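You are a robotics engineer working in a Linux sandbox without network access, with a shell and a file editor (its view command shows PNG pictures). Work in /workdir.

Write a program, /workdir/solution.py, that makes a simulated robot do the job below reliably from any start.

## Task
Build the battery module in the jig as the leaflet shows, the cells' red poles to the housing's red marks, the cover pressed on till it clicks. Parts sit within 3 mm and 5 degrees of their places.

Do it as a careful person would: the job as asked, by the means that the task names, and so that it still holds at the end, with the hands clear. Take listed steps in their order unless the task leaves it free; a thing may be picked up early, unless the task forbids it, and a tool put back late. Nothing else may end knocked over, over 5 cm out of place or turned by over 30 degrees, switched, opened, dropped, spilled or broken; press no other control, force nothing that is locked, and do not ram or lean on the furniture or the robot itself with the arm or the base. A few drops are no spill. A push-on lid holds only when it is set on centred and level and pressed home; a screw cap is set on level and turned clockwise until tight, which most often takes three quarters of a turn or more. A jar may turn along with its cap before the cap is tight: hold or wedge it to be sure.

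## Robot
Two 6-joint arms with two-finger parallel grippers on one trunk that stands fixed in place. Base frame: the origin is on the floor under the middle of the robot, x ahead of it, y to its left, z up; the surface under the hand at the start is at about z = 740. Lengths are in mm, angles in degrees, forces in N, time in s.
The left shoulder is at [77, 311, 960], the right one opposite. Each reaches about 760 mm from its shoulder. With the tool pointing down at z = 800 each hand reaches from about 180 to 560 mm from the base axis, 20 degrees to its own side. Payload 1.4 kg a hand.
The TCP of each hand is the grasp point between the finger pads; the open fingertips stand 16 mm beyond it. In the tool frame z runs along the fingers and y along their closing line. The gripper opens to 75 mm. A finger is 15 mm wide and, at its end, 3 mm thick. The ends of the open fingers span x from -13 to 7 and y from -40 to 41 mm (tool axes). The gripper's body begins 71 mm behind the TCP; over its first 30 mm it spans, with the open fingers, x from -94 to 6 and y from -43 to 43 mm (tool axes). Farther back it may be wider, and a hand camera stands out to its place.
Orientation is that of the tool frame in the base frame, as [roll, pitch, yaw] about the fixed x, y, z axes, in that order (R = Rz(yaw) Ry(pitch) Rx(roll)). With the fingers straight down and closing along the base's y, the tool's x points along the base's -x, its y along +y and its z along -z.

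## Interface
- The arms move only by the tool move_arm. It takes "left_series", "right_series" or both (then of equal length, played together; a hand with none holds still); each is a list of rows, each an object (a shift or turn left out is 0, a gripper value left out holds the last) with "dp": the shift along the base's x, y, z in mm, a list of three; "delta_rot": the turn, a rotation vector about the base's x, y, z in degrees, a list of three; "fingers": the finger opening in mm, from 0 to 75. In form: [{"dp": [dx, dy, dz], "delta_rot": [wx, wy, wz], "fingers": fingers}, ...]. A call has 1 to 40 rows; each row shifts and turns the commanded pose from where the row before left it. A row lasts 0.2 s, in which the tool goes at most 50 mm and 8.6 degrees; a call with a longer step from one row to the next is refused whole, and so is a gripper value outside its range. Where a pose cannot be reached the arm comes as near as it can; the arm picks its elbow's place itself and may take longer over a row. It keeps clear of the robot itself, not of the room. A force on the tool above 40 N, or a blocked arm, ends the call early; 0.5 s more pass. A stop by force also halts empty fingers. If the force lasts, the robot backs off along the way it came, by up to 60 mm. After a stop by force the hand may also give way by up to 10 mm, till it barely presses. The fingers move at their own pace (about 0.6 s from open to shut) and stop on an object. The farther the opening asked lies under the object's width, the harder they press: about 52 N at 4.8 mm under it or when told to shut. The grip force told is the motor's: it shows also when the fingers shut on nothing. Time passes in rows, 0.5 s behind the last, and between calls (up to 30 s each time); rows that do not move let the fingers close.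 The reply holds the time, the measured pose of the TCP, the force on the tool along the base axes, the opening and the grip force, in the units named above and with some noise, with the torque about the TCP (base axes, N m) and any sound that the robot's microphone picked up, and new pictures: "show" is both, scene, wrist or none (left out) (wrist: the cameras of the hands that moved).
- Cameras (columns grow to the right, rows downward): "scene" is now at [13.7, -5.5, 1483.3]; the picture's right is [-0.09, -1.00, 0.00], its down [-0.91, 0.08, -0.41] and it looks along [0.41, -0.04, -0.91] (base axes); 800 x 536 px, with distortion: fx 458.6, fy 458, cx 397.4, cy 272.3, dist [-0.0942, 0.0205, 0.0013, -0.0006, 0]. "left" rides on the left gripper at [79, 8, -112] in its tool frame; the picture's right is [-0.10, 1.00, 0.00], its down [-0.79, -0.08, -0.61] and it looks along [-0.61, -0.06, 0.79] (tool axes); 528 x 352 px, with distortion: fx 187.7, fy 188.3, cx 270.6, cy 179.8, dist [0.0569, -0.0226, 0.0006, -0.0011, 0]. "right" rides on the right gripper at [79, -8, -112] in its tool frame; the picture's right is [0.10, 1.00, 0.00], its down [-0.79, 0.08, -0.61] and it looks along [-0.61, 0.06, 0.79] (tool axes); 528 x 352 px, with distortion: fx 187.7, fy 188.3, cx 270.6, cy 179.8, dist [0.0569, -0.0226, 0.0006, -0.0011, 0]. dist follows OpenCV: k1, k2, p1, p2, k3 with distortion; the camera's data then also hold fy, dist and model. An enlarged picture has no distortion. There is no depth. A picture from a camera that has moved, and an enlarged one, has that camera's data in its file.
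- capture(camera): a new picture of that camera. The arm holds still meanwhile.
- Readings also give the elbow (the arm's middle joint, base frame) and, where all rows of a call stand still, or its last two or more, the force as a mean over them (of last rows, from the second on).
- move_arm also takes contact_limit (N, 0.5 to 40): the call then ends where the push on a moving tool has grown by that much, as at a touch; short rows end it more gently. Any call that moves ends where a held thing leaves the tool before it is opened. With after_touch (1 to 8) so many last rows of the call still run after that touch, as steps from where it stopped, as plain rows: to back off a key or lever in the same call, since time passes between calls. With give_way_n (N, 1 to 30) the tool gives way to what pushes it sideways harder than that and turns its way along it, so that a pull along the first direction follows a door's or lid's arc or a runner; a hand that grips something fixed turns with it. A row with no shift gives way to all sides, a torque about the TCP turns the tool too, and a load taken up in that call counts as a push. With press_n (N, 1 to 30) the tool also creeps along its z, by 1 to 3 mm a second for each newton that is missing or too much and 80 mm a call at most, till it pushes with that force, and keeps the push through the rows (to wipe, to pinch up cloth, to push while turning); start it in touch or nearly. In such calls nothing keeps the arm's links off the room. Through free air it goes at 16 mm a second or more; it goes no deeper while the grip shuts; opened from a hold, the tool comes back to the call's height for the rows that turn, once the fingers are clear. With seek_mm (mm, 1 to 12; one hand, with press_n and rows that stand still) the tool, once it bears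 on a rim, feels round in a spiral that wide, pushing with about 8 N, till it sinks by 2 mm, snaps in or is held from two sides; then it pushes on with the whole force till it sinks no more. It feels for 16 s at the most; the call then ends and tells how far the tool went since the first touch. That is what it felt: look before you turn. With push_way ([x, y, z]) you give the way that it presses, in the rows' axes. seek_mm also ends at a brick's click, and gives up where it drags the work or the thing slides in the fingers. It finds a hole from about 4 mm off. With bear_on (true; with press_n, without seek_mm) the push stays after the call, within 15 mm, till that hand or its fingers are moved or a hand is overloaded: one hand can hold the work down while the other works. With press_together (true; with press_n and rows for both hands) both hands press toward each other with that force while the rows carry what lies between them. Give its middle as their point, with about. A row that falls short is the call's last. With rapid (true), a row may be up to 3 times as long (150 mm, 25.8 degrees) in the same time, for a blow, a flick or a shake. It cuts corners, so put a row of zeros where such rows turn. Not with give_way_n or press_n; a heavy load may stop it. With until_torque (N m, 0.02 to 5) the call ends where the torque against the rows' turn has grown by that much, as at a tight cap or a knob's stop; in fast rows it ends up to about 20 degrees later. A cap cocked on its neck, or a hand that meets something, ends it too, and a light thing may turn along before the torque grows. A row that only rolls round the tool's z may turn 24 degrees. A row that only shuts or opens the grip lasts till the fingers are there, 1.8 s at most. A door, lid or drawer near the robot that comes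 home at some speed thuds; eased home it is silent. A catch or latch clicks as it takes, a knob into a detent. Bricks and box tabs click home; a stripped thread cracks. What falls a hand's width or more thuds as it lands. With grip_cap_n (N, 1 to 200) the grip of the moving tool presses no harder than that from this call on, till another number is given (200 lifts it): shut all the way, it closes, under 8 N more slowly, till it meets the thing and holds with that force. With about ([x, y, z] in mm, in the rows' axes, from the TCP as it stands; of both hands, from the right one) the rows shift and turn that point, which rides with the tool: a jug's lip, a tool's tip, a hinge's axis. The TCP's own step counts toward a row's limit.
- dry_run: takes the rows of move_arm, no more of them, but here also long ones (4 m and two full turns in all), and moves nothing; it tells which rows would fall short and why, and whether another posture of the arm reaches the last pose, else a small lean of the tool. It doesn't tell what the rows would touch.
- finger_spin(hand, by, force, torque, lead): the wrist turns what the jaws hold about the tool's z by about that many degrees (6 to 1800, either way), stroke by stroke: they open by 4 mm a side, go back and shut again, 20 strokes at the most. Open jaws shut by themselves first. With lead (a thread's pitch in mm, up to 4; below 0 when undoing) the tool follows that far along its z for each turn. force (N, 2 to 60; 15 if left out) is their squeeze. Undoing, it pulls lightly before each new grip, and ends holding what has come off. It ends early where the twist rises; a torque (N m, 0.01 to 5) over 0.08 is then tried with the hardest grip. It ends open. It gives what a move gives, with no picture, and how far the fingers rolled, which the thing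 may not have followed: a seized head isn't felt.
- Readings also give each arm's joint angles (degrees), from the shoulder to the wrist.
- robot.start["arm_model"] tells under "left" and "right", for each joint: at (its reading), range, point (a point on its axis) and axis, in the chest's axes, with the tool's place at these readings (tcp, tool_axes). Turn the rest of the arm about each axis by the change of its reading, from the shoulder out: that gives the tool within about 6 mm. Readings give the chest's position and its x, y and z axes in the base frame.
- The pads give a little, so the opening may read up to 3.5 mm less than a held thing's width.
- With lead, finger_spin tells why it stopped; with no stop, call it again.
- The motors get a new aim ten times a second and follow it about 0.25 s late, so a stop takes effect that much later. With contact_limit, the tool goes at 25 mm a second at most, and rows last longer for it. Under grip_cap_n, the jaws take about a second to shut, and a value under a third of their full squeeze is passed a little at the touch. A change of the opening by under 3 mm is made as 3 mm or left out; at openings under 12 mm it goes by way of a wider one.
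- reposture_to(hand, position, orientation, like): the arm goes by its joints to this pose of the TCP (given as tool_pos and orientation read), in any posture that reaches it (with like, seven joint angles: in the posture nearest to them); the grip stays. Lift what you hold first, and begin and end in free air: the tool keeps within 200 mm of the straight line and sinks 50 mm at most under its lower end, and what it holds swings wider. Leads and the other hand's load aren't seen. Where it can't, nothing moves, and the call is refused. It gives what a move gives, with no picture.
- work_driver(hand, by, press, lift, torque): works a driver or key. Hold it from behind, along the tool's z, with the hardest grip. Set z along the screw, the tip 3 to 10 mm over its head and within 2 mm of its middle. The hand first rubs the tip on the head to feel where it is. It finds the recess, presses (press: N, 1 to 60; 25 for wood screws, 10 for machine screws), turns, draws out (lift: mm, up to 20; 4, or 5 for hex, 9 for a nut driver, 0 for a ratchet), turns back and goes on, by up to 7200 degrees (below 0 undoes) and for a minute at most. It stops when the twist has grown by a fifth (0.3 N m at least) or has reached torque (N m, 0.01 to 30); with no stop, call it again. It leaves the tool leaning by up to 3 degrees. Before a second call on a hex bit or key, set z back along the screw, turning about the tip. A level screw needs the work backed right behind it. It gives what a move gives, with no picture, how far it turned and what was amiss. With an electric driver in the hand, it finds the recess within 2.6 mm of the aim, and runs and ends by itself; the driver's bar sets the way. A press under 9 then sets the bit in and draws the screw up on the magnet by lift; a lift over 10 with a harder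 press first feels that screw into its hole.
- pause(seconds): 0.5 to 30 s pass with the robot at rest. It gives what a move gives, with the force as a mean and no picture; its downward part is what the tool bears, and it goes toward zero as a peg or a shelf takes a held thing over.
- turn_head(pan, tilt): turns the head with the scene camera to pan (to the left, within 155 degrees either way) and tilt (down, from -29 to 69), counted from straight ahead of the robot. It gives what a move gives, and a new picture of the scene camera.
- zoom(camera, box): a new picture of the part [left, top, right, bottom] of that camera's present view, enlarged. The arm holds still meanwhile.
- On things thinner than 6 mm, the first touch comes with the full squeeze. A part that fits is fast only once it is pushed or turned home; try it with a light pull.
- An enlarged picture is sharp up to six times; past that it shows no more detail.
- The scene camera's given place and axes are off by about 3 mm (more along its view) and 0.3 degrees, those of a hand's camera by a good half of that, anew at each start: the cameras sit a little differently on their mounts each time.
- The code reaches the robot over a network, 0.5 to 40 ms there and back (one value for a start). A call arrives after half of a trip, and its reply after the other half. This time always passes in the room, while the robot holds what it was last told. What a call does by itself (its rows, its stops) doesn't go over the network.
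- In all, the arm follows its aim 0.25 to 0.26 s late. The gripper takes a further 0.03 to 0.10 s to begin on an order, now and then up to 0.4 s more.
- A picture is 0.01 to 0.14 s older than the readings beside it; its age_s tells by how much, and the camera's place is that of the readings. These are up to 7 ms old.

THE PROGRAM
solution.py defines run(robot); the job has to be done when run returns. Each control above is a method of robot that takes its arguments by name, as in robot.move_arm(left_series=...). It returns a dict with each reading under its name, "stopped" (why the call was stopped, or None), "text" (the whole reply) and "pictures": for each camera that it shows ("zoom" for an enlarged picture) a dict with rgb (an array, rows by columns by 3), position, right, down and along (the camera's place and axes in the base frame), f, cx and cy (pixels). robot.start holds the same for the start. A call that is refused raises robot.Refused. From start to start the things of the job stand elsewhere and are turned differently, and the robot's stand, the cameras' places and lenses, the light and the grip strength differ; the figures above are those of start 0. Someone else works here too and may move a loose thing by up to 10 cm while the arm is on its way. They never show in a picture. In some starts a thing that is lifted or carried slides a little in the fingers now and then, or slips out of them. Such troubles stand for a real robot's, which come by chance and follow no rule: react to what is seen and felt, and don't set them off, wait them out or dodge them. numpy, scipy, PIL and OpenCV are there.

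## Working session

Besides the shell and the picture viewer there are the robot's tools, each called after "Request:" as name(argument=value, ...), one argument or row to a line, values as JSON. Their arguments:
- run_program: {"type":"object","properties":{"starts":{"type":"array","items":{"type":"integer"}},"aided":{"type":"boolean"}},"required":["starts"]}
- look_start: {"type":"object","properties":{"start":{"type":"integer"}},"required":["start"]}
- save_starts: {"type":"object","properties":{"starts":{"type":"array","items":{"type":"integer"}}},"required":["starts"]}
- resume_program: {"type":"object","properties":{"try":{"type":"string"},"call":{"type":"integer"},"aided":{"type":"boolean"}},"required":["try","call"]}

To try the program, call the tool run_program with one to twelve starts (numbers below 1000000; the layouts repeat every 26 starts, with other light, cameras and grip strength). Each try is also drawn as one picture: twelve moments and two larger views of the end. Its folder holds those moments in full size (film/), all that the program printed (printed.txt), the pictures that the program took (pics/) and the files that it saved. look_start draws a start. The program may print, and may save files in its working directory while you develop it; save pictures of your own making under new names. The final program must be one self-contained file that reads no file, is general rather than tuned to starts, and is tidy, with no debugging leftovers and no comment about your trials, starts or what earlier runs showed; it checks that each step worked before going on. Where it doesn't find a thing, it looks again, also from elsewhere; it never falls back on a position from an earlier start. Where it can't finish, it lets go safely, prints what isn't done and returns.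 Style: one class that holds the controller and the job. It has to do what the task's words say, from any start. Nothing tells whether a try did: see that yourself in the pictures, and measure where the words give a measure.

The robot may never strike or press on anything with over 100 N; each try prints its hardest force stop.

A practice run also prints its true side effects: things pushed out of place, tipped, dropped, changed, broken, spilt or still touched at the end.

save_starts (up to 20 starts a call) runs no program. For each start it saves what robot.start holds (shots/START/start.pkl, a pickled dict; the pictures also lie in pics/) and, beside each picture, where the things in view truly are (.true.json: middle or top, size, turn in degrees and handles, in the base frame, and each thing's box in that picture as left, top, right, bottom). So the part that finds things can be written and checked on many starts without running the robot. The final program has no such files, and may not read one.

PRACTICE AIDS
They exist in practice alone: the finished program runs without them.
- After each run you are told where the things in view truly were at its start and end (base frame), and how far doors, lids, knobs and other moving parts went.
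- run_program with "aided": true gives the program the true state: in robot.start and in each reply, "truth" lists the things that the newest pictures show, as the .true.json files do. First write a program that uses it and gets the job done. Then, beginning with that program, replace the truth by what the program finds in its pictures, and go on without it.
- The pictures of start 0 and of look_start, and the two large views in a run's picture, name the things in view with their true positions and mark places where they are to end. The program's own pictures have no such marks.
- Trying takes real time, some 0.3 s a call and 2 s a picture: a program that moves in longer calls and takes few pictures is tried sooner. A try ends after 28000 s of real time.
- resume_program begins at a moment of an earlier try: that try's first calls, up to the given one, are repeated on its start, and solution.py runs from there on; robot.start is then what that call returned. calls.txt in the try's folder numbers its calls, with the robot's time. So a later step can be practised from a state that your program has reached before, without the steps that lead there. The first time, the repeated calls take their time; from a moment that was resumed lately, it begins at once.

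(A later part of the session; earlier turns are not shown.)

```bash
cd /workdir; cat src/c_vision.py
```

```text
# ------------------------------------------------------------------ fitting models to pictures

AMBIENT, LIGHT = 0.62, np.array([-0.18, 0.0, 0.36])


def vivid(rgb):
    """Colours with their hue stressed over their brightness, which shade changes."""
    return 2 * rgb - rgb.mean(-1, keepdims=True)


def view_of(picture, camera, distance):
    """An enlarged (undistorted) picture of things at some distance, with the body that stands for its camera."""
    rgb = cv2.GaussianBlur(picture["rgb"].astype(np.float32), (0, 0), 0.8)
    mat = widened(~widened(~colour_mask(rgb, "green"), 3), 25) | (camera.name == "scene")
    return Record(rgb=rgb, vivid=vivid(rgb), mat=mat, camera=camera, f=picture["f"], scale=picture["f"] / distance,
                  centre=np.array([picture["cx"], picture["cy"]]) - 0.5, size=np.array(rgb.shape[1::-1]), slopes={})


def camera_pose(picture):
    pose = np.eye(4)
    axes = np.array([picture["right"], picture["down"], picture["along"]], float).T
    pose[:3, :3] = Rotation.from_matrix(axes).as_matrix()
    pose[:3, 3] = picture["position"]
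    return pose


def to_camera(view, body):
    return inverse(world(view.camera)) @ world(body)


def project(view, points):
    return view.f * points[..., :2] / np.maximum(points[..., 2:], 1.0) + view.centre


def rays_through(view, pixels):
    return np.c_[(pixels - view.centre) / view.f, np.ones(len(pixels))]


def hit_solid(part, origin, rays):
    """Where rays enter a solid (inf where they miss it), and the surface's normal there."""
    slope = rays @ part.planes[:, :3].T + 1e-12
    crossing = -(part.planes[:, :3] @ origin + part.planes[:, 3]) / slope
    entries = np.where(slope < 0, crossing, -np.inf)
    enter, leave = entries.max(1), np.where(slope > 0, crossing, np.inf).min(1)
    normal = part.planes[entries.argmax(1), :3]
    for x, y, radius in part.holes:
        start, flat = origin[:2] - (x, y), rays[:, :2]
        a, b = (flat ** 2).sum(1) + 1e-12, flat @ start
        root = np.sqrt(np.maximum(b * b - a * (start @ start - radius ** 2), 0))
        inside = np.abs(enter * a + b) < root
        enter = np.where(inside, (root - b) / a, enter)
        normal[inside] = -UP
    return np.where((enter < leave) & (enter > 0), enter, np.inf), normal


def render(view, scene, pixels):
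    """The depth and the colour that the models give at these pixels; nan where it isn't known."""
    rays = rays_through(view, pixels)
    camera = world(view.camera)
    depth = np.full(len(rays), np.inf)
    on_mat = (unit(rays) @ camera[2, :3] < -0.2) & view.mat.T[tuple(np.clip(pixels, 0, view.size - 1).astype(int).T)]
    colour = np.where(on_mat[:, None], MAT, np.nan)
    u, v = pixels.T.copy()
    for body in scene:
        pose = to_camera(view, body)
        corners = project(view, apply(pose, body.model.points))
        low = np.minimum.reduceat(corners, body.model.first)
        high = np.maximum.reduceat(corners, body.model.first)
        origin, light = inverse(pose)[:3, 3], LIGHT @ world(body)[:3, :3]
        for k in np.flatnonzero((high > 0).all(1) & (low < view.size).all(1)):
            near = np.flatnonzero((u > low[k, 0]) & (u < high[k, 0]) & (v > low[k, 1]) & (v < high[k, 1]))
            if len(near):
                part = body.model.solids[k]
                distance, normal = hit_solid(part, origin, rays[near] @ pose[:3, :3])
                front = distance < depth[near]
                depth[near[front]] = distance[front]
                colour[near[front]] = np.outer(np.maximum(AMBIENT + normal[front] @ light, 0.5), part.colour)
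    return depth, colour


def edge_points(view, body, spacing):
    """Points spaced along those edges of a body that are outlines or clear creases in this view."""
    model, pose = body.model, to_camera(view, body)
    ends = model.points[model.edges]
    facing = np.einsum("nij,nj->ni", model.sides, inverse(pose)[:3, 3] - ends[:, 0]) > 0
    sharp = (model.sides[:, 0] * model.sides[:, 1]).sum(1) < 0.35
    pixels = project(view, apply(pose, ends))
    shown = (pixels.max(1) > 0).all(1) & (pixels.min(1) < view.size).all(1)
    chosen = np.flatnonzero(shown & ((facing.sum(1) == 1) | (facing.all(1) & sharp)))
    length = np.minimum(np.linalg.norm(pixels[chosen, 1] - pixels[chosen, 0], axis=1), 1500)
    reach = np.r_[0, np.cumsum(np.minimum(length, np.sqrt(60 * length)))]
    marks = np.arange(spacing / 2, reach[-1], spacing)
    index = np.searchsorted(reach, marks) - 1
    share = 0.06 + 0.88 * (marks - reach[index]) / (reach[index + 1] - reach[index])
    edge = chosen[index]
    along = ends[edge, 1] - ends[edge, 0]
    return ends[edge, 0] + share[:, None] * along, unit(along), edge


def sample_edges(view, bodies, scene, spacing=5.0):
    """The edge points of these bodies that ought to show, each with the colour step expected across it."""
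    found = [edge_points(view, body, spacing) for body in bodies]
    local, along, edge = (np.concatenate(column) for column in zip(*found))
    owner = np.repeat(np.arange(len(bodies)), [len(f[0]) for f in found])
    points = place_samples(view, bodies, owner, local)
    pixel = project(view, points)
    tangent = unit(project(view, place_samples(view, bodies, owner, local + 0.1 * along)) - pixel)
    normal = tangent[:, ::-1] * (1, -1)
    keep = np.flatnonzero((pixel > 4).all(1) & (pixel < view.size - 5).all(1) & (points[:, 2] > 20))
    probes = pixel[keep, None] + np.array([-2.0, -0.2, 0.2, 2.0])[:, None] * normal[keep, None]
    depth, colour = render(view, scene, probes.reshape(-1, 2))
    depth, colour = depth.reshape(-1, 4), vivid(colour).reshape(-1, 4, 3)
    own, wide = colour[:, 2] - colour[:, 1], colour[:, 3] - colour[:, 0]
    contrast = np.linalg.norm(wide, axis=1)
    good = ((depth[:, 1:3].max(1) > points[keep, 2] - 0.4) & (contrast > 14)
            & (np.linalg.norm(own - wide, axis=1) < 0.45 * contrast))
    keep = keep[good]
    _, group, count = np.unique(owner[keep] * 100000 + edge[keep], return_inverse=True, return_counts=True)
    noise = np.hypot(0.35, 0.1 * view.f / points[keep, 2])
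    return Record(view=view, bodies=bodies, owner=owner[keep], local=local[keep], edge=edge[keep], pixel=pixel[keep],
                  normal=normal[keep], step=wide[good], noise=noise,
                  weight=np.minimum(1, 4 / count[group]) * np.minimum(1, contrast[good] / 60))


def place_samples(view, bodies, owner, local):
    poses = np.array([to_camera(view, body) for body in bodies])[owner]
    return np.einsum("nij,nj->ni", poses[:, :3, :3], local) + poses[:, :3, 3]


def match_edges(samples, reach):
    """Looks across each edge point for the three likeliest colour steps; sets their offsets in pixels."""
    samples.offsets = np.full((len(samples.pixel), 3), np.inf)
    if not len(samples.pixel):
        return
    steps = np.arange(-int(reach) - 2, int(reach) + 3)
    line = samples.pixel[:, None] + steps[:, None] * samples.normal[:, None]
    aside = samples.normal[:, None, ::-1] * (1, -1)
    profile = np.mean([cv2.remap(samples.view.vivid, (line + k * aside).astype(np.float32), None, cv2.INTER_LINEAR,
                                 borderMode=cv2.BORDER_REPLICATE) for k in (-1.2, 0, 1.2)], axis=0)
    slope = (profile[:, 2:] - profile[:, :-2]) / 2
    rise = np.einsum("nkc,nc->nk", slope, unit(samples.step))
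    before, here, after = rise[:, :-2], rise[:, 1:-1], rise[:, 2:]
    least = np.maximum(1.5, 0.04 * np.linalg.norm(samples.step, axis=1))[:, None]
    peak = (here > before) & (here >= after) & (here > least) & (here > 0.7 * np.linalg.norm(slope[:, 1:-1], axis=2))
    strength = np.where(peak, here, 0)
    peak &= strength > 0.45 * strength.max(1, keepdims=True)
    offset = steps[2:-2] + 0.5 * (after - before) / np.maximum(2 * here - before - after, 1e-6)
    samples.offsets = np.take_along_axis(np.where(peak, offset, np.inf), np.argsort(-strength, axis=1)[:, :3], 1)


def colour_slopes(view, scale, margin):
    """The directions in which the colour changes, in the picture made smaller by scale, with a blank margin."""
    if (scale, margin) not in view.slopes:
        small = cv2.resize(view.vivid, None, fx=1 / scale, fy=1 / scale, interpolation=cv2.INTER_AREA)
        small = cv2.GaussianBlur(small, (0, 0), 0.7)
        slope = np.concatenate([np.gradient(small, axis=1), np.gradient(small, axis=0)], axis=2)
        slope /= np.sqrt((slope ** 2).sum(2, keepdims=True) + 64)
        view.slopes[scale, margin] = np.pad(slope, ((margin, margin), (margin, margin), (0, 0)))
    return view.slopes[scale, margin]


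def best_shift(samples, reach, turns=(0,)):
    """Slides and turns all edge points over the picture; gives the best score and where they then lie."""
    if len(samples.pixel) < 10:
        return 0.0, samples.pixel
    extent = np.ptp(samples.pixel, axis=0).max()
    scale = max(1, round(min(reach / 12, extent / 45)))
    span = int(reach / scale) + 1
    margin = span + 30
    slope = colour_slopes(samples.view, scale, margin)
    some = slice(None, None, len(samples.pixel) // 300 + 1)
    weight = np.minimum(1, np.linalg.norm(samples.step[some], axis=1) / 60)
    middle, best = samples.pixel.mean(0), (0.0, samples.pixel)
    for turn in turns:
        spin = at(yaw=turn)[:2, :2].T
        pixel = (samples.pixel - middle) @ spin + middle
        wanted = (samples.normal[some] @ spin)[:, :, None] * unit(samples.step[some])[:, None]
        corner = np.round((pixel[some] + 0.5) / scale - 0.5).astype(int) + margin - span
        corner = np.clip(corner, 0, np.array(slope.shape[1::-1]) - 2 * span - 1)
        score = np.zeros((2 * span + 1, 2 * span + 1), np.float32)
        for (u, v), want, share in zip(corner, wanted.reshape(-1, 6).astype(np.float32), weight / weight.sum()):
            score += share * np.maximum(slope[v:v + 2 * span + 1, u:u + 2 * span + 1] @ want, 0) ** 3
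        if score.max() > best[0]:
            v, u = np.unravel_index(score.argmax(), score.shape)
            best = (float(score.max()), pixel + (np.array([u, v]) - span) * scale)
    return best


def misfit(samples):
    """Each edge point in the camera's frame, and how far off the nearest matched step lies, in pixels."""
    points = place_samples(samples.view, samples.bodies, samples.owner, samples.local)
    gaps = samples.offsets - ((project(samples.view, points) - samples.pixel) * samples.normal).sum(1)[:, None]
    return points, np.clip(gaps[np.arange(len(gaps)), np.abs(gaps).argmin(1)], -1e4, 1e4)


def sensitivity(samples, points, bodies):
    """How the edge points move across their edges when each body is shifted or turned in its own frame."""
    view = samples.view
    pull = np.c_[samples.normal, -(samples.normal * points[:, :2]).sum(1) / points[:, 2]] * view.f / points[:, 2:]
    columns = []
    for body in bodies:
        sign = np.array([int(rides_on(b, body)) - int(rides_on(view.camera, body)) for b in samples.bodies])
        pose = to_camera(view, body)
        way = pull @ pose[:3, :3] * sign[samples.owner, None]
        columns += [way, np.radians(np.cross(apply(inverse(pose), points), way))]
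    return np.hstack(columns)


def loose(body, shift, turn, mean=None):
    """Marks a body's pose as unknown: it lies about this far from mean (1 value, or 3 along the parent's axes)."""
    spread = np.r_[np.broadcast_to(shift, 3), np.broadcast_to(turn, 3)]
    scaled = np.kron(np.eye(2), body.pose[:3, :3]) / spread[:, None]
    return Record(body=body, mean=body.pose.copy() if mean is None else mean, firmness=scaled.T @ scaled)


def adjust(sample_sets, unknowns, slacks):
    """Robust Gauss-Newton steps on the unknown poses; a slack is the misfit in pixels still taken in."""
    for slack in slacks:
        matrix, vector = np.zeros((6 * len(unknowns),) * 2), np.zeros(6 * len(unknowns))
        for k, unknown in enumerate(unknowns):
            own = slice(6 * k, 6 * k + 6)
            matrix[own, own] = unknown.firmness
            vector[own] = unknown.firmness @ twist_of(inverse(unknown.body.pose) @ unknown.mean)
        for samples in sample_sets:
            points, gap = misfit(samples)
            rows = sensitivity(samples, points, [u.body for u in unknowns])
            noise = np.hypot(samples.noise, slack / 3)
            weight = samples.weight * np.maximum(0, 1 - (gap / (3.5 * noise)) ** 2) ** 2 / noise ** 2
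            matrix += rows.T @ (rows * weight[:, None])
            vector += rows.T @ (gap * weight)
        covariance = np.linalg.inv(matrix)
        for k, (unknown, step) in enumerate(zip(unknowns, (covariance @ vector).reshape(-1, 6))):
            unknown.body.pose = unknown.body.pose @ pose_of(step[:3], step[3:])
            unknown.covariance = covariance[6 * k:6 * k + 6, 6 * k:6 * k + 6]


def snap(view, bodies, scene, unknowns, reach, turns=(0,)):
    """Coarse fit: moves the unknown poses so that the bodies lie where they match the picture best."""
    samples = sample_edges(view, bodies, scene)
    score, pixel = best_shift(samples, reach, turns)
    samples.offsets = ((pixel - samples.pixel) * samples.normal).sum(1)[:, None]
    samples.weight = samples.weight * (reach / 3) ** 2
    adjust([samples], unknowns, [3 * reach] * 3)
    return score


def refine(views, bodies, scene, unknowns, reaches=(12, 6, 3)):
    """Fine fit. Notes on each body, for each view, how many of its edge points ought to show and how many did."""
    for reach in reaches:
        sample_sets = [sample_edges(view, bodies, scene) for view in views]
        for samples in sample_sets:
            match_edges(samples, reach)
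        adjust(sample_sets, unknowns, reach * np.array([1.2, 0.8, 0.5, 0.35]))
    counts = []
    for samples in sample_sets:
        clear = np.linalg.norm(samples.step, axis=1) > 45
        found = np.abs(misfit(samples)[1]) < 4 * samples.noise
        counts.append([np.bincount(samples.owner[chosen], minlength=len(bodies)) for chosen in (clear, clear & found)])
    for body, count in zip(bodies, np.transpose(counts)):
        body.shown, body.found = count
    return sample_sets


def support(bodies, view=slice(None)):
    """The share of the bodies' edge points that the last fine fit found; a handful of points count for little."""
    return sum(body.found[view].sum() for body in bodies) / (4 + sum(body.shown[view].sum() for body in bodies))


def absent(bodies, least):
    """Whether a view of the last fine fit ought to show these bodies well, and shows less than this share."""
    return any(shown > 40 and support(bodies, k) < least for k, shown in enumerate(sum(body.shown for body in bodies)))


def refit(views, bodies, scene, unknowns, judged, options, reach):
    """A fine fit. Where the judged bodies then match poorly, the last unknown is searched for within reach mm
    of each of these other poses. A farther pose has to match clearly better."""
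    start, sought = [unknown.body.pose for unknown in unknowns], unknowns[-1]

    def begin_at(poses, mean):
        for unknown, pose in zip(unknowns, poses):
            unknown.body.pose = pose
        sought.mean = mean

    def outcome(score):
        return score, [unknown.body.pose for unknown in unknowns], sought.mean

    refine(views, bodies, scene, unknowns, (12, 6, 4))
    outcomes, guesses = [outcome(support(judged))], []
    if outcomes[0][0] < 0.75 and sum(body.shown[0] for body in judged) > 20:
        for option in options:
            begin_at(start[:-1] + [option], option)
            guesses.append(outcome(snap(views[0], judged, scene, [sought], reach * views[0].scale, (-4, 0, 4))))
    for _, poses, mean in sorted(guesses, key=lambda guess: -guess[0])[:3]:
        begin_at(poses, mean)
        refine(views, bodies, scene, unknowns, (20, 12, 6, 4) if reach > 10 else (12, 6, 4))
        far = np.linalg.norm(difference(sought.body.pose, start[-1])) / reach
        outcomes.append(outcome(support(judged) - min(0.2, 0.06 + 0.06 * far)))
        if support(judged) > 0.75:
            break
    begin_at(*max(outcomes, key=lambda option: option[0])[1:])
    refine(views, bodies, scene, unknowns, (3,))


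# ------------------------------------------------------------------ finding things on the bench

def colour_mask(rgb, name):
    """Where a picture has this kind of colour."""
    r, g, b = np.moveaxis(rgb, -1, 0)
    neutral = (r > 0.72 * g - 4) & (r < 1.35 * g + 4) & (b > 0.6 * g) & (b < 1.35 * g + 4)
    return {"blue": (b > 1.5 * r + 10) & (b > 1.15 * g),
            "green": (g > 1.3 * r + 10) & (g > 1.1 * b),
            "red": (r > 1.5 * g + 10) & (r > 1.5 * b),
            "yellow": (r > 0.75 * g) & (g > 0.7 * r) & (g > 1.8 * b + 20),
            "pale": neutral & (g > 110),
            "slate": neutral & (g > 50) & (g < 115),
            "black": neutral & (g < 55)}[name]


def widened(mask, width):
    return cv2.dilate(mask.astype(np.uint8), np.ones((int(width) | 1,) * 2, np.uint8)) > 0


def levelled(view):
    """A view's picture, scaled so that the mat has its usual brightness."""
    mat = view.rgb[colour_mask(view.rgb, "green"), 1]
    return view.rgb * (130 / np.median(mat) if len(mat) else 1)


def seeds(view, things, limbs, colour, width):
    """Pixels amid patches of a colour, about width mm wide, that known things or the robot's limbs don't explain."""
    rgb, size = levelled(view)[::2, ::2], width * view.scale
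    green = ~widened(~colour_mask(rgb, "green"), 3)
    if not green.any():
        return []
    mat = cv2.fillConvexPoly(np.zeros(green.shape, np.uint8), cv2.convexHull(np.argwhere(green)[:, ::-1]), 1)
    mask = colour_mask(rgb, colour) & ~widened(mat == 0, 5)
    if colour in ("pale", "slate", "black"):
        mask &= ~widened(~widened(green, 62 * view.scale), 62 * view.scale)
    pixels, known, hidden = 2.0 * np.c_[columns, rows], np.zeros_like(mask), np.zeros_like(mask)
    known[rows, columns] = colour_mask(render(view, things, pixels)[1], colour)
    hidden[rows, columns] = np.isfinite(render(view, limbs, pixels)[0])
    mask &= ~widened(known, 3) & ~widened(hidden, 21)
    density = cv2.GaussianBlur(mask.astype(np.float32), (0, 0), size / 6)
    found = []
    while density.max() > 0.2 and len(found) < 16:
        row, column = np.unravel_index(density.argmax(), density.shape)
        found.append((2.0 * column, 2.0 * row))
        cv2.circle(density, (int(column), int(row)), int(0.4 * size) + 2, 0, -1)
    return found


def middle_of(body):
    points = body.model.points
    return apply(world(body), (points.min(0) + points.max(0)) / 2)


def corners_of(body):
    return apply(world(body), body.model.points)


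def clearance(points, bodies, enough=15.0):
    """About how far these points keep from the bodies, up to enough."""
    gap = enough
    for body in bodies:
        local, corners = apply(inverse(world(body)), points), body.model.points
        local = local[((local > corners.min(0) - gap) & (local < corners.max(0) + gap)).all(1)]
        if len(local):
            gap = min(gap, *((local @ part.planes[:, :3].T + part.planes[:, 3]).max(1).min()
                             for part in body.model.solids))
    return gap


def set_down(body, eye, height):
    """Slides a body along the line of sight from eye till it rests at this height."""
    sight = middle_of(body) - eye
    body.pose = at(*sight * (height - corners_of(body)[:, 2].min()) / sight[2]) @ body.pose


def settle(body, eye, fixtures):
    """Slides a body along the line of sight from eye onto the first surface that would bear it."""
    for height in BENCH_Z + np.array([15, 8, 0]):
        set_down(body, eye, height)
        footing = ring(*middle_of(body)[:2], 5, height - 1, 8)
        if clearance(footing, fixtures) < 0:
            return


def point_at(view, pixel, height):
    """Where the line of sight through a pixel comes down to this height."""
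    camera = world(view.camera)
    ray = camera[:3, :3] @ rays_through(view, np.array([pixel]))[0]
    return camera[:3, 3] + ray * (height - camera[2, 3]) / min(ray[2], -0.1)


def alike(seen, expected):
    """Where colours are the same but for some light or shade."""
    ratio = np.log((seen + 20) / (expected + 20))
    light = ratio.mean(1)
    return (np.abs(light) < 0.45) & (np.linalg.norm(ratio - light[:, None], axis=1) < 0.3)


def resemblance(view, body, scene):
    """The share of a body's area that shows its colours, leaving out where its background would look the same."""
    corners = project(view, apply(to_camera(view, body), body.model.points))
    grid = np.stack(np.meshgrid(*np.linspace(corners.min(0), corners.max(0), 40).T), axis=2).astype(np.float32)
    seen = cv2.remap(levelled(view), grid, None, cv2.INTER_NEAREST, borderValue=(np.nan,) * 3).reshape(-1, 3)
    (depth, colour), (far, behind) = (render(view, bodies, grid.reshape(-1, 2)) for bodies in ([body], scene))
    own, matches = (depth < far) & np.isfinite(colour[:, 0]), alike(seen, colour)
    hits = (own & matches & ~alike(seen, behind)).sum()
    return hits / (hits + (own & ~matches).sum() + 20)


def fit_near(view, name, spot, turns, scene, fixtures):
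    """The best fit of a thing that covers a spot in the picture, starting from each of the given orientations."""
    eye, reach = world(view.camera)[:3, 3], view.scale * (8 + 0.3 * np.ptp(MODELS[name].points, axis=0).max())
    tries = []
    for turn in turns:
        body = body_of(name, MODELS[name], turn)
        body.pose = at(*spot - middle_of(body)) @ body.pose
        set_down(body, eye, BENCH_Z + 16 * bool(fixtures))
        tries.append((best_shift(sample_edges(view, [body], scene + [body]), reach)[0], body))
    best = [body for _, body in sorted(tries, key=lambda t: -t[0])[:4 + len(turns) // 24]]
    for body in best:
        snap(view, [body], scene + [body], [loose(body, (50, 50, 0.1), (0.1, 0.1, 5))], reach, (-5, 0, 5))
        for reaches in ((16, 9), (6, 3)):
            settle(body, eye, fixtures)
            refine([view], [body], scene + [body], [resting(body, 9, 15)], reaches)
        body.score = support([body]) * resemblance(view, body, scene)
    return max(best, key=lambda body: body.score)


def resting(body, shift, turn, height=0.1):
    """Marks as unknown the pose of a thing that rests on something. One that has fallen over may lie askew."""
    lean = turn * (0.03 if upright(body.pose) else 0.4)
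    return loose(body, (shift, shift, height), (lean, lean, turn))
```

```bash
cd /workdir; cat src/d_arm.py src/e_plan.py
```

```text
# ---------------------------------------------------------------------------- the arms' geometry

SHOULDER = np.array([60.0, -300.0, 960.0])  # of the right arm; the left arm is its mirror image
SHOULDER_OUT, UPPER_ARM, FOREARM, WRIST = 20.0, 264.0, 252.24, 74.0
WRIST_TO_TOOL = np.array([44.2, 0.0, 166.2])
FINGER_TIP = 15.0
SIDES = ("left", "right")


def mirrored(side, pose):
    flip = np.diag([1.0, -1.0, 1.0, 1.0])
    return pose if side == "right" else flip @ pose @ flip


def joints_of(side, pose):
    """The joint angles that put the tool at a pose; the elbow's is zero when the arm is stretched."""
    pose = mirrored(side, pose)
    x, z = pose[:3, 0], pose[:3, 2]
    wrist = apply(pose, -WRIST_TO_TOOL) - SHOULDER
    out = unit(wrist * (1, 1, 0))
    pitch = np.arctan2(z @ out, z[2]) % (2 * np.pi)
    far, high = wrist @ out - SHOULDER_OUT - WRIST * np.sin(pitch), wrist[2] - WRIST * np.cos(pitch)
    elbow = np.arccos(np.clip((far ** 2 + high ** 2 - UPPER_ARM ** 2 - FOREARM ** 2) / (2 * UPPER_ARM * FOREARM), -1, 1))
    shoulder = np.arctan2(far, high) - np.arctan2(FOREARM * np.sin(elbow), UPPER_ARM + FOREARM * np.cos(elbow))
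    unrolled = out * np.cos(pitch) - UP * np.sin(pitch)
    return np.degrees([np.arctan2(out[1], out[0]), shoulder, elbow, pitch - shoulder - elbow,
                       np.arcsin(z @ np.cross(UP, out)), np.arctan2(np.cross(unrolled, x) @ z, unrolled @ x)])


def links_at(side, joints):
    """The poses of the upper arm, the forearm, the wrist and the tool."""
    swing, shoulder, elbow, bend, aside, roll = joints
    end, links = at(*SHOULDER, swing) @ at(x=SHOULDER_OUT), []
    for angle, length in ((shoulder, UPPER_ARM), (elbow, FOREARM), (bend, WRIST)):
        links.append(end @ pose_of(turn=(0, angle, 0)))
        end = links[-1] @ at(z=length)
    links.append(end @ pose_of(turn=(-aside, 0, 0)) @ at(yaw=roll) @ at(*WRIST_TO_TOOL))
    return [mirrored(side, link) for link in links]


def tool_at(side, joints):
    return links_at(side, joints)[-1]


def joint_margin(joints):
    """How far the joints are from the ends of the ranges in which the arm moves well."""
    low, high = np.array([-70, -60, 16, -71, -80, -113]), np.array([85, 100, 145, 99, 80, 113])
    return min((joints - low).min(), (high - joints).min())


def likeness(a, b, width):
    return np.exp(-0.5 * ((a[..., None, :] - b) ** 2).sum(-1) / width ** 2)


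def joint_errors(arm, joints):
    """How far the true joint angles lie from these readings, going by what the pictures have shown so far."""
    if not arm.sightings:
        return np.zeros(6)
    postures, errors = (np.array(column) for column in zip(*arm.sightings))
    basis = likeness(np.array([joints, postures[-1]]), postures, 120)
    smooth, latest = basis @ arm.weights
    return smooth + likeness(joints, postures[-1:], 30) * (errors[-1] - latest)


def note_sighting(arm):
    """Records where the tool was seen to be at the present readings."""
    joints = joints_of(arm.side, arm.read)
    others = [s for s in arm.sightings if np.linalg.norm(s[0] - joints) > 6]
    arm.sightings = others + [(joints, joints_of(arm.side, arm.tool.pose) - joints)]
    postures, errors = (np.array(column) for column in zip(*arm.sightings))
    arm.weights = np.linalg.solve(likeness(postures, postures, 120) + 0.02 * np.eye(len(postures)), errors)


def true_pose(arm):
    joints = joints_of(arm.side, arm.read)
    return tool_at(arm.side, joints + joint_errors(arm, joints))


def joints_for(arm, pose):
    """The joint readings at which the tool truly has this pose."""
    true = joints_of(arm.side, pose)
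    joints = true
    for _ in range(3):
        joints = true - joint_errors(arm, joints)
    return joints


def reach_margin(arm, pose, ease=0):
    """The joints' margin at a pose; ease asks for that much more bend in the elbow, which makes for steadier steps."""
    return min(joint_margin(joints_for(arm, pose) - (0, 0, ease, 0, 0, 0)), joints_of(arm.side, pose)[2] - 14 - ease)


def leaned(side, pose, angle):
    """The tool turned about its fingertips so that it points farther away from the shoulder."""
    out = unit((pose[:3, 3] - mirrored(side, at(*SHOULDER))[:3, 3]) * (1, 1, 0))
    return moved(pose @ at(z=FINGER_TIP), np.r_[0, 0, 0, angle * np.cross(out, UP)]) @ at(z=-FINGER_TIP)


def within_reach(arm, pose, ease=0):
    """The pose, leaned as little as the arm needs to reach it."""
    best = (-np.inf, pose)
    for angle in sorted(range(-30, 62, 2), key=abs):
        option = leaned(arm.side, pose, angle)
        margin = reach_margin(arm, option, ease)
        if margin >= 0:
            return option
        if margin > best[0]:
            best = (margin, option)
    return best[1]


def line(start, end, pace):
    """Evenly spaced poses from start, which is left out, to end, at most pace mm or 7 degrees apart."""
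    step = difference(end, start)
    count = int(max(np.linalg.norm(step[:3]) / pace, np.linalg.norm(step[3:]) / 7)) + 1
    return [moved(start, step * (k + 1) / count) for k in range(count)]


def raised(pose, height):
    return at(z=height) @ pose


def surface_points(name, spacing=5.0):
    """Points along all edges of a model."""
    ends = MODELS[name].points[MODELS[name].edges]
    return np.vstack([np.linspace(a, b, int(np.linalg.norm(b - a) / spacing) + 2) for a, b in ends])


FINGER_POINTS, PALM_POINTS = surface_points("finger +"), surface_points("palm", 15.0)


def finger_points(opening):
    finger = FINGER_POINTS + (0, opening / 2, 0)
    return np.vstack([finger, finger * (1, -1, 1)])
# ------------------------------------------------------------------------------ the leaflet's steps

def grip_of(side, tips, yaw, tilt, width, leans=False):
    """A way to hold a part: the hand, the tool's pose in the part's frame, the width between the fingers,
    and whether the tool may lean over to reach it."""
    return Record(side=side, pose=tool_pose(tips, yaw, tilt) @ at(z=-FINGER_TIP), width=width, leans=leans)


def centred(in_hand, grip):
    """A part's pose in the hand once the closing fingers have squared it up and centred it between them."""
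    across = in_hand[:3, :3] @ grip.pose[:3, 1]
    touch = apply(in_hand @ grip.pose, (0, 0, FINGER_TIP - 5))
    squaring = Rotation.align_vectors([(0, 1, 0)], [across])[0].as_rotvec(degrees=True)
    return pose_of(touch * (1, 0, 1), squaring) @ at(*-touch) @ in_hand


def kind_of(count, colour, patch, period=360, spare=16, top=None, pinches=()):
    """A kind of thing: how many there are, the colour and the width of the patch by which it is spotted,
    the turn after which it looks the same, how much wider the fingers open round it, and where to press on it.
    A pinch is the yaw, the width and the fingertips' place of the grips that shift it or stand it up again."""
    grips = [grip_of(side, tips, yaw + flip, tilt, width) for yaw, width, tips in pinches
             for side, flip, tilt in product(SIDES, (0, 180), range(-180, 180, 15))]
    rests = [at(yaw=yaw) @ pose_of(turn=(0, angle, 0)) @ at(yaw=-yaw) for yaw, _, _ in pinches for angle in (90, -90)]
    return Record(count=count, colour=colour, patch=patch, period=period, spare=spare, top=top, grips=grips, rests=rests)


KINDS = {
    "full jig": kind_of(1, "yellow", 25),
    "cell": kind_of(4, "blue", 40, spare=20, top=(0, 0, 71.8), pinches=[(0, 22, (0, 0, 44)), (90, 54, (0, 0, 44))]),
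    "tray": kind_of(1, "slate", 180, 180),
    "full rack": kind_of(1, "pale", 100, 180),
    "cover": kind_of(1, "pale", 80, spare=22, top=(4, 0, 74), pinches=[(0, 46, (4, 0, 68))]),
    "frame": kind_of(1, "pale", 60, 180, spare=14, top=(0, 0, 2.9), pinches=[(90, 56, (0, 0, 6))]),
    "bar": kind_of(3, "red", 20, 180, top=(0, 0, 18), pinches=[(0, 11, (0, 0, 10)), (0, 41, (0, 0, 4))]),
    "red pillar": kind_of(1, "red", 18, 15, top=(0, 0, 33.6), pinches=[(0, 13.6, (0, 0, 18))]),
    "black pillar": kind_of(1, "black", 18, 15, top=(0, 0, 33.6), pinches=[(0, 13.6, (0, 0, 18))]),
    "board": kind_of(1, "pale", 18, top=(0, 12, 13.4), pinches=[(0, 22, (0, 16, 8))]),
    "separator": kind_of(3, "pale", 40, 180, top=(0, 0, 57.8), pinches=[(90, 53.6, (0, 0, 36))]),
}


def step_of(label, name, place, grips, gate, on=(), entry=((0, 0, 25),), release=10, slack=1.0, drop=0, leeway=0):
    """A part's place in the jig's frame, and how it gets there. The close fit begins gate mm above the place.
    It fits onto the parts of the steps named in on. Entry lists way points, counted from the gate.
    The fingers let go by opening release mm wider than the part, and slack is how well it must be lined up."""
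    return Record(label=label, name=name, place=place, grips=grips, gate=gate, on=on, entry=entry,
                  release=release, slack=slack, drop=drop, leeway=leeway)


def cell_step(number, grip_y, tilt):
    y, turn = CELL_YS[number - 1], 0 if number % 2 else 180
    aside = {1: -7, 2: -5, 3: 0, 4: 7}[number]
    grip = grip_of("right", apply(at(yaw=turn), (0, grip_y, 57)), 90 + turn, tilt, 54)
    return step_of(f"cell {number}", "cell", at(0, y, 4, turn), [grip], 40,
                   entry=((-75, aside, 14), (-62, aside, 14), (-35, aside, 14), (0, 0.6 * aside, 14)))


def cells(*numbers):
    return [f"cell {number}" for number in numbers]


STEPS = [cell_step(1, 1.5, 36), cell_step(4, 5, 10), cell_step(2, 2.5, 26), cell_step(3, 2, 20)]
STEPS += [step_of(f"separator {k}", "separator", at(0, (2 - k) * PITCH, 16), [grip_of("left", (0, 0, 45), 0, 42, 3.6)],
                  60, cells(k, k + 1), release=5, slack=0.9, drop=22) for k in (1, 2, 3)]
STEPS += [step_of("frame", "frame", at(z=76), [grip_of("right", (-26.5, 0, 5), 90, 15, 3, True)],
                  26, cells(1, 2, 3, 4)),
          step_of("board", "board", at(z=79), [grip_of("right", (2, 16, 6.5), 0, 32, 22)], 8, ["frame"], ((0, 0, 35),))]
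STEPS += [step_of(f"bar {k}", "bar", at(x, (2 - k) * PITCH, 79), [grip_of("right", (2, 0, 9), 0, 30, 11)],
                  10, cells(k, k + 1), ((0, 0, 35),), release=3) for k, x in ((1, POLE_X), (3, POLE_X), (2, -POLE_X))]
STEPS += [step_of(name, name, at(-POLE_X, CELL_YS[k - 1], 79), [grip_of("right", (0, 2, 18), 90, tilt, 13.6)],
                  10, cells(k), ((0, 0, 35),)) for name, k, tilt in (("red pillar", 1, 36), ("black pillar", 4, 10))]
STEPS += [step_of("cover", "cover", at(z=44), [grip_of("right", (7, 0, 67), 0, tilt, 46) for tilt in range(35, 71, 5)],
                  68, leeway=6)]
```

```bash
cd /workdir; sed -n 1,360p src/f_job.py
```

```text
# ------------------------------------------------------------------------------------ the job

class Setback(Exception):
    """A step didn't go as planned; it may be tried again."""


class ModuleBuilder:
    PARK = tool_pose((240, -470, 920), -10, 10)
    LOOKOUT = tool_pose((500, -230, 910), 25, 10)
    HEAD_TILT = 52
    CLEAR_Z = BENCH_Z + 135
    ATTEMPTS = 6
    TRIES = ((0, 0, 5), (0, 0, 6), (0.8, 0.6, 7), (-0.8, -0.6, 8), (0.8, -0.6, 9), (-0.8, 0.6, 10), (0, 0, 18))
    SPOTS = ((-150, 0), (-150, 45), (-150, -45), (-190, 20), (-190, -40), (-150, -95), (-200, 80), (-200, -100))

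    def __init__(self, robot):
        self.robot = robot
        self.reply = robot.start
        self.lenses = dict(robot.start["pictures"])
        self.things = []
        self.fixtures = {}
        self.placed = {}
        self.housing = None
        self.clicked = False
        self.arms = {side: self.new_arm(side) for side in SIDES}
        self.take_readings(robot.start)
        for arm in self.arms.values():
            arm.aim = arm.read
            arm.camera.pose = inverse(arm.read) @ camera_pose(self.lenses[arm.side])

    @staticmethod
    def new_arm(side):
        tool = body_of("tool")
        hand = [body_of(name, MODELS[name], parent=tool) for name in ("finger +", "finger -", "palm")]
        return Record(side=side, tool=tool, hand=hand, links=[body_of("link", MODELS["link"]) for _ in range(2)],
                      camera=body_of(side, parent=tool), held=None, sightings=[], parked=False)

    # ---- moving

    def take_readings(self, reply):
        self.reply = reply
        self.clicked |= bool(re.search(r"heard:.*(snap|click)", reply.get("text", "")))
        for side, arm in self.arms.items():
            turn = Rotation.from_euler("xyz", reply[side + "_orientation"], degrees=True)
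            arm.read = pose_of(reply[side + "_tool_pos"], turn.as_rotvec(degrees=True))
            arm.opening, arm.force = reply[side + "_width"], np.array(reply[side + "_ft_force"])
            arm.tool.pose = true_pose(arm)
            arm.hand[0].pose, arm.hand[1].pose = at(y=arm.opening / 2), at(y=-arm.opening / 2)
            for link, pose in zip(arm.links, links_at(side, joints_of(side, arm.read))):
                link.pose = pose

    def send(self, arm, aims, fingers=None):
        """Takes the arm's command through these poses, one to a row."""
        arm.parked = False
        for first in range(0, len(aims), 40):
            poses = [arm.aim] + aims[first:first + 40]
            steps = [difference(goal, pose) for pose, goal in zip(poses, poses[1:])]
            rows = [{"dp": step[:3].tolist(), "delta_rot": step[3:].tolist()} for step in steps]
            if fingers is not None:
                rows[0]["fingers"] = float(np.clip(fingers, 0, 75))
            self.take_readings(self.robot.move_arm(**{arm.side + "_series": rows}))
            stop = self.reply["stopped"] or ""
            arm.aim = arm.read if stop or "out of reach" in self.reply["text"] else poses[-1]
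            if arm.held and (arm.opening < max(1, arm.grip.width - 5) or "left the tool" in stop):
                raise Setback(f"the {self.unload(arm).name} slipped out of the fingers")
            if stop:
                raise Setback(f"the {arm.side} arm {stop}")

    @staticmethod
    def unload(arm):
        part, arm.held = arm.held, None
        attach(part, None)
        return part

    @staticmethod
    def aim_for(arm, pose):
        return tool_at(arm.side, joints_for(arm, within_reach(arm, pose)))

    def follow(self, arm, aims, pace, fingers=None):
        rows = []
        for aim in aims:
            rows += line(rows[-1] if rows else arm.aim, aim, pace)
        self.send(arm, rows, fingers)

    def glide(self, arm, pose, pace=8.0, fingers=None):
        """Moves the tool in a straight line."""
        self.follow(arm, [self.aim_for(arm, p) for p in line(arm.tool.pose, pose, 25)], pace, fingers)

    def set_fingers(self, arm, opening):
        self.send(arm, [arm.aim] * 2, opening)

    @staticmethod
    def strain(arm):
        """How much farther than in free air the tool is from its command: a measure of how hard it is pushed."""
        return difference(arm.read, arm.aim)

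    def check_free(self, arm):
        """Makes sure that the tool, which ought to be in free air, doesn't bear on anything."""
        strain = self.strain(arm)[:3]
        if np.linalg.norm(strain) > 8 and unit(strain) @ arm.force > 10:
            self.follow(arm, [arm.read], 8)
            raise Setback(f"the {arm.side} hand met something")

    def note_lag(self, arm, share=1.0):
        """Takes what the tool lags behind its command, in free air, as the zero of the strain."""
        arm.aim = moved(arm.aim, share * self.strain(arm))

    def nudge(self, arm, step, pivot=None):
        """Shifts the command, and turns it about a point."""
        lever = at(*(np.zeros(3) if pivot is None else pivot - arm.tool.pose[:3, 3]) + arm.aim[:3, 3])
        self.follow(arm, [lever @ pose_of(step[:3], step[3:]) @ inverse(lever) @ arm.aim], 3)

    def travel(self, arm, goal, fingers=None):
        """Goes up, across above everything on the bench, keeping away from the leaflet at its back, and down."""
        start = arm.tool.pose
        load = apply(arm.held.pose, arm.held.model.points) if arm.held else np.zeros((0, 3))
        bulk = np.vstack([finger_points(75), PALM_POINTS, load])
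        first, last = (within_reach(arm, raised(p, max(0, self.CLEAR_Z - apply(p, bulk)[:, 2].min())), 8)
                       for p in (start, goal))
        back = self.housing.pose[0, 3] + 50 if self.housing else np.inf
        corners = np.array([first[:3, 3], first[:3, 3], last[:3, 3], last[:3, 3]])
        if abs(first[1, 3] - last[1, 3]) > 110:
            corners[1:3, 0] = np.minimum(corners[1:3, 0], back)
        gone = np.r_[0, np.cumsum(np.linalg.norm(np.diff(corners, axis=0), axis=1) + 1e-3)]
        postures = joints_of(arm.side, first), joints_of(arm.side, last)
        count = int(max(gone[-1] / 25, np.abs(postures[1] - postures[0]).max() / 6)) + 2
        across = [tool_at(arm.side, joints) for joints in np.linspace(*postures, count)]
        for pose, far in zip(across, np.linspace(0, gone[-1], count)):
            pose[:3, 3] = [np.interp(far, gone, column) for column in corners.T]
        poses = line(start, first, 20) + across[1:] + line(last, goal, 20)
        self.follow(arm, [self.aim_for(arm, pose) for pose in poses], 35, fingers)
        self.check_free(arm)
        self.note_lag(arm)

    def park(self, *arms):
        for arm in arms:
            if not arm.parked:
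                self.travel(arm, mirrored(arm.side, self.PARK), 75)
                arm.parked = True

    # ---- looking

    def limbs(self):
        return [body for arm in self.arms.values() for body in arm.hand + arm.links]

    def scene(self):
        return self.things + self.limbs()

    def standing(self):
        return [body for body in self.things if all(body is not arm.held for arm in self.arms.values())]

    def loose_parts(self):
        return [body for body in self.standing() if body.name not in self.fixtures and not rides_on(body, self.housing)]

    def near(self, point, distance):
        return [body for body in self.standing() if np.linalg.norm(corners_of(body) - point, axis=1).min() < distance]

    def head(self):
        return body_of("scene", pose=camera_pose(self.lenses["scene"]))

    def zoom(self, camera, point, radius):
        """An enlarged picture that reaches radius mm to either side of a point."""
        lens = self.lenses[camera.name]
        size = np.array(lens["rgb"].shape[1::-1])
        seen = apply(inverse(world(camera)), point)
        depth = max(seen[2], 40)
        flat = np.clip(seen[:2] / depth, -1.3, 1.3)
        bulge = 1 + lens["dist"][0] * (flat @ flat) + lens["dist"][1] * (flat @ flat) ** 2
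        half = size * min(0.5, radius / depth * lens["f"] / size[0])
        middle = np.clip(flat * bulge * lens["f"] + (lens["cx"], lens["cy"]), half, size - half)
        reply = self.robot.zoom(camera=camera.name, box=np.r_[middle - half, middle + half].tolist())
        return view_of(reply["pictures"]["zoom"], camera, depth)

    def look(self, arm, point, doubt, target=None, from_head=False):
        """Finds where the tool truly is, which may be doubt mm off, by the things round a point.
        The target, or the part in the hand, is found anew as well. Gives the things that it went by."""
        views = [self.zoom(arm.camera, point, 85 + 4 * doubt)]
        unknowns = [loose(arm.tool, doubt / 2, doubt / 4)]
        bodies = self.locate(arm, views[0], self.near(point, 130 + 4 * doubt), unknowns[0], doubt)
        if from_head:
            views.append(self.zoom(self.head(), point, 125))
            unknowns.append(loose(views[1].camera, 2, 0.2))
        part = arm.held or target
        others = [body for body in bodies if body is not part]
        unknowns += [self.play_of(body) for body in others if body.name not in self.fixtures]
        if part:
            unknown, options = self.slides(arm, doubt) if arm.held else self.shifts(part, doubt)
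            refit(views, others + [part], self.scene(), unknowns + [unknown], [part], options, 2 + 0.4 * doubt)
        elif others:
            refine(views, others, self.scene(), unknowns)
        if bodies:
            note_sighting(arm)
        return bodies

    def locate(self, arm, view, bodies, unknown, doubt):
        """Finds the tool by the bodies in its camera's view. Gives them, or none if they aren't recognised."""
        if not bodies:
            return []
        expected = arm.tool.pose
        options = [at(*shift * (8 + doubt)) @ expected for shift in np.r_[[(0, 0, 0)], np.eye(3), -np.eye(3)]]
        refit([view], bodies, self.scene(), [unknown], bodies, options, 3 + 1.4 * doubt)
        if support(bodies) > 0.3:
            return bodies
        arm.tool.pose = unknown.mean = expected
        return []

    @staticmethod
    def slides(arm, doubt):
        """The held part as an unknown, and the poses to which it may have slid or swung in the fingers."""
        pose, give = centred(arm.held.pose, arm.grip), doubt / 6
        down = -arm.tool.pose[2, :3] * (1, 0, 1)
        swings = [at(z=10) @ pose_of(turn=(0, angle, 0)) @ at(z=-10) for angle in (-18, -9, 9, 18)]
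        options = [at(*far * down) @ pose for far in range(-8, 25, 4)] + [swing @ pose for swing in swings]
        return loose(arm.held, (give, 0.5, give), (0.8, give, 0.8), pose), options

    def shifts(self, part, doubt):
        """A standing part as an unknown, and the poses that it may have instead: higher, or nearer to the head."""
        sight = world(self.head())[:3, 3] - middle_of(part)
        shifts = [UP * z for z in range(0, 26, 5)] + [sight / sight[2] * z for z in (-15, -7, 7, 15)]
        return resting(part, 0.3 * doubt, 0.4 * doubt, 0.15 * doubt), [at(*shift) @ part.pose for shift in shifts]

    def play_of(self, body):
        """How far a thing that stands by may turn out to be from where it was last seen."""
        if body is self.housing:
            return loose(body, (0.15, 0.15, 0.01), (0.01, 0.01, 0.1))
        if body.parent is self.housing:
            mean = moved(body.pose, 0.15 * difference(body.place, body.pose))
            return loose(body, (0.2, 0.2, 0.02), (0.3 if body.name == "cell" else 0.05, 0.05, 0.2), mean)
        if body.parent:
            return loose(body, (0.7, 0.1, 0.02), (0.7, 0.02, 0.05))
        return loose(body, (0.5, 0.5, 0.05), (0.05, 0.05, 0.7))

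    # ---- finding the things

    def get_ready(self):
        """Clears the head's view, and finds how each hand's camera sits on its mount from the fingers that it sees."""
        self.park(*self.arms.values())
        self.take_readings(self.robot.turn_head(pan=0, tilt=self.HEAD_TILT))
        self.lenses["scene"] = self.reply["pictures"]["scene"]
        for arm in self.arms.values():
            view = self.zoom(arm.camera, arm.tool.pose[:3, 3], 95)
            refine([view], arm.hand[:2], arm.hand[:2], [loose(arm.camera, 1.5, 0.1)])

    def take_stock(self):
        """Makes sure of where the loose parts are, and searches for all that is missing."""
        self.park(*self.arms.values())
        for body in self.loose_parts():
            if self.confirm(self.head(), body) < 0.5:
                self.things.remove(body)
        for views in self.outlooks():
            for name in filter(self.missing, KINDS):
                self.search(name, views)
            if not any(map(self.missing, KINDS)):
                break

    def missing(self, name):
        return sum(body.name == name for body in self.things) < KINDS[name].count

    def outlooks(self):
        """Sets of pictures of the bench: from the head, and then from each hand."""
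        for x in (520, 280):
            yield [self.zoom(self.head(), (x, y, BENCH_Z), 360) for y in (230, -230)]
        for arm in self.arms.values():
            pose = mirrored(arm.side, self.LOOKOUT)
            self.travel(arm, pose)
            points = [np.array([x, y * pose[1, 3], BENCH_Z]) for x, y in ((580, 0.2), (620, 1.2))]
            self.look(arm, points[0], 20)
            yield [self.zoom(arm.camera, point, 200) for point in points]
            self.park(arm)

    def search(self, name, views):
        """Takes a close look at each patch of the right colour, till all things of a kind are found."""
        kind, fits = KINDS[name], []
        for view in views:
            for pixel in seeds(view, self.things, self.limbs(), kind.colour, kind.patch):
                known = [body for body in self.things if body.name == name]
                if self.missing(name) and np.isinf(render(view, known, np.array([pixel]))[0][0]):
                    fits.append(self.examine(name, view.camera, point_at(view, pixel, BENCH_Z + 20)))
                    self.admit(fits[-1], 0.55)
        for body in sorted(fits, key=lambda fit: -fit.score):
            self.admit(body, 0.4)

    def examine(self, name, camera, spot):
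        """The best fit of a thing at a spot: standing or, if that matches poorly, fallen over."""
        kind = KINDS[name]
        view = self.zoom(camera, spot, 100 + 0.5 * np.ptp(MODELS[name].points, axis=0).max())
        around_it = self.scene(), list(self.fixtures.values())
        fits = [fit_near(view, name, spot, [at(yaw=wrap(yaw, kind.period)) for yaw in range(0, kind.period, 15)],
                         *around_it)]
        if kind.rests and fits[0].score < 0.65:
            rests = kind.rests + [pose_of(turn=(180, 0, 0))]
            fits.append(fit_near(view, name, spot, [at(yaw=yaw) @ rest for yaw in range(0, 360, 15) for rest in rests],
                                 *around_it))
        body = max(fits, key=lambda fit: fit.score)
        if support([body]) > 0.45:
            self.confirm(camera, body)
        return body

    def confirm(self, camera, body):
        """Takes a close look at a thing that stands on its own; tells how well it matches."""
        view, scene = self.zoom(camera, middle_of(body), 150), self.scene() + [body] * (body not in self.things)
        unknowns = [loose(body, (2, 0.3, 0.1), (2, 0.1, 0.2)) if body.parent else resting(body, 5, 8)]
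        refit([view], [body], scene, unknowns, [body], [body.pose], 6)
        return support([body])

    def admit(self, body, least):
        """Takes a fit for a thing on the bench if it matches this well and nothing else stands there."""
        taken = clearance(middle_of(body)[None], self.things) < 0 or any(
            np.linalg.norm(middle_of(body) - middle_of(other)) < 10 for other in self.things)
        if taken or body.score < least or not self.missing(body.name):
            return
        self.things.append(body)
        if not KINDS[body.name].grips:
            self.fixtures[body.name] = body
        if body.name == "full jig":
            body.model = MODELS["jig"]
            self.housing = body_of("housing", MODELS["housing"], body.pose)
            self.things.append(self.housing)
        if body.name == "full rack":
            body.model = MODELS["rack"]
            self.things += [body_of("separator", MODELS["separator"], slot, body) for slot in RACK_SLOTS]

    # ---- planning

    def grip_merit(self, part, pose, grip):
        """How much room, in the joints and round the hand, a grip on a part with this pose leaves; below 0, none."""
        arm, tool = self.arms[grip.side], pose @ grip.pose
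        if tool[2, 2] > -0.3 or abs(tool[2, 1]) > 0.6:
            return -np.inf
        if grip.leans:
            tool = within_reach(arm, tool, 10)
        margin = min(reach_margin(arm, tool), 15)
        if margin < 0:
            return margin
        fingers, palm = apply(tool, finger_points(grip.width + KINDS[part.name].spare)), apply(tool, PALM_POINTS)
        fixtures = self.fixtures.values()
        others = [body for body in self.things if body is not part and body not in fixtures]
        under_fingers = min(fingers[:, 2].min() - BENCH_Z, clearance(fingers, fixtures))
        room = min(1.5 * (clearance(np.vstack([fingers, palm]), others) - 2), 4 * (under_fingers + 3),
                   min(palm[:, 2].min() - BENCH_Z, clearance(palm, fixtures, 25)) - 8)
        awkward = 0.02 * abs(joints_of(arm.side, tool)[4]) + 2 * abs(tool[2, 0] + 0.35)
        return min(margin, reach_margin(arm, raised(tool, 25)) + 3, room) * (1 - awkward / 15)

    def step_grip(self, part, pose, step):
        """The merit of the best grip with which the part can go to its step's place, and that grip."""
        if not upright(pose):
            return -np.inf, None
        period = KINDS[part.name].period
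        grips = [Record(**dict(vars(grip), pose=at(yaw=turn) @ grip.pose), turn=turn)
                 for grip in step.grips for turn in range(0, 360, period)]
        return max(((self.grip_merit(part, pose, grip), grip) for grip in grips), key=lambda option: option[0])

    def spots_for(self, part, lying):
        """Poses in which a part can be set down: in front of the jig, or in a free slot of the rack."""
        others = [body for body in self.things if body is not part]
        corners = np.vstack([corners_of(body)[:, :2] for body in others])
        room = 35 + np.ptp(part.model.points, axis=0)[:2 + lying].max() / 2
        points = [apply(self.housing.pose, (x, y, 0))[:2] for x, y in self.SPOTS]
        points = [point for point in points if np.linalg.norm(corners - point, axis=1).min() > room][:3]
        spots, rests = [], [np.eye(4)] + KINDS[part.name].rests * lying
```

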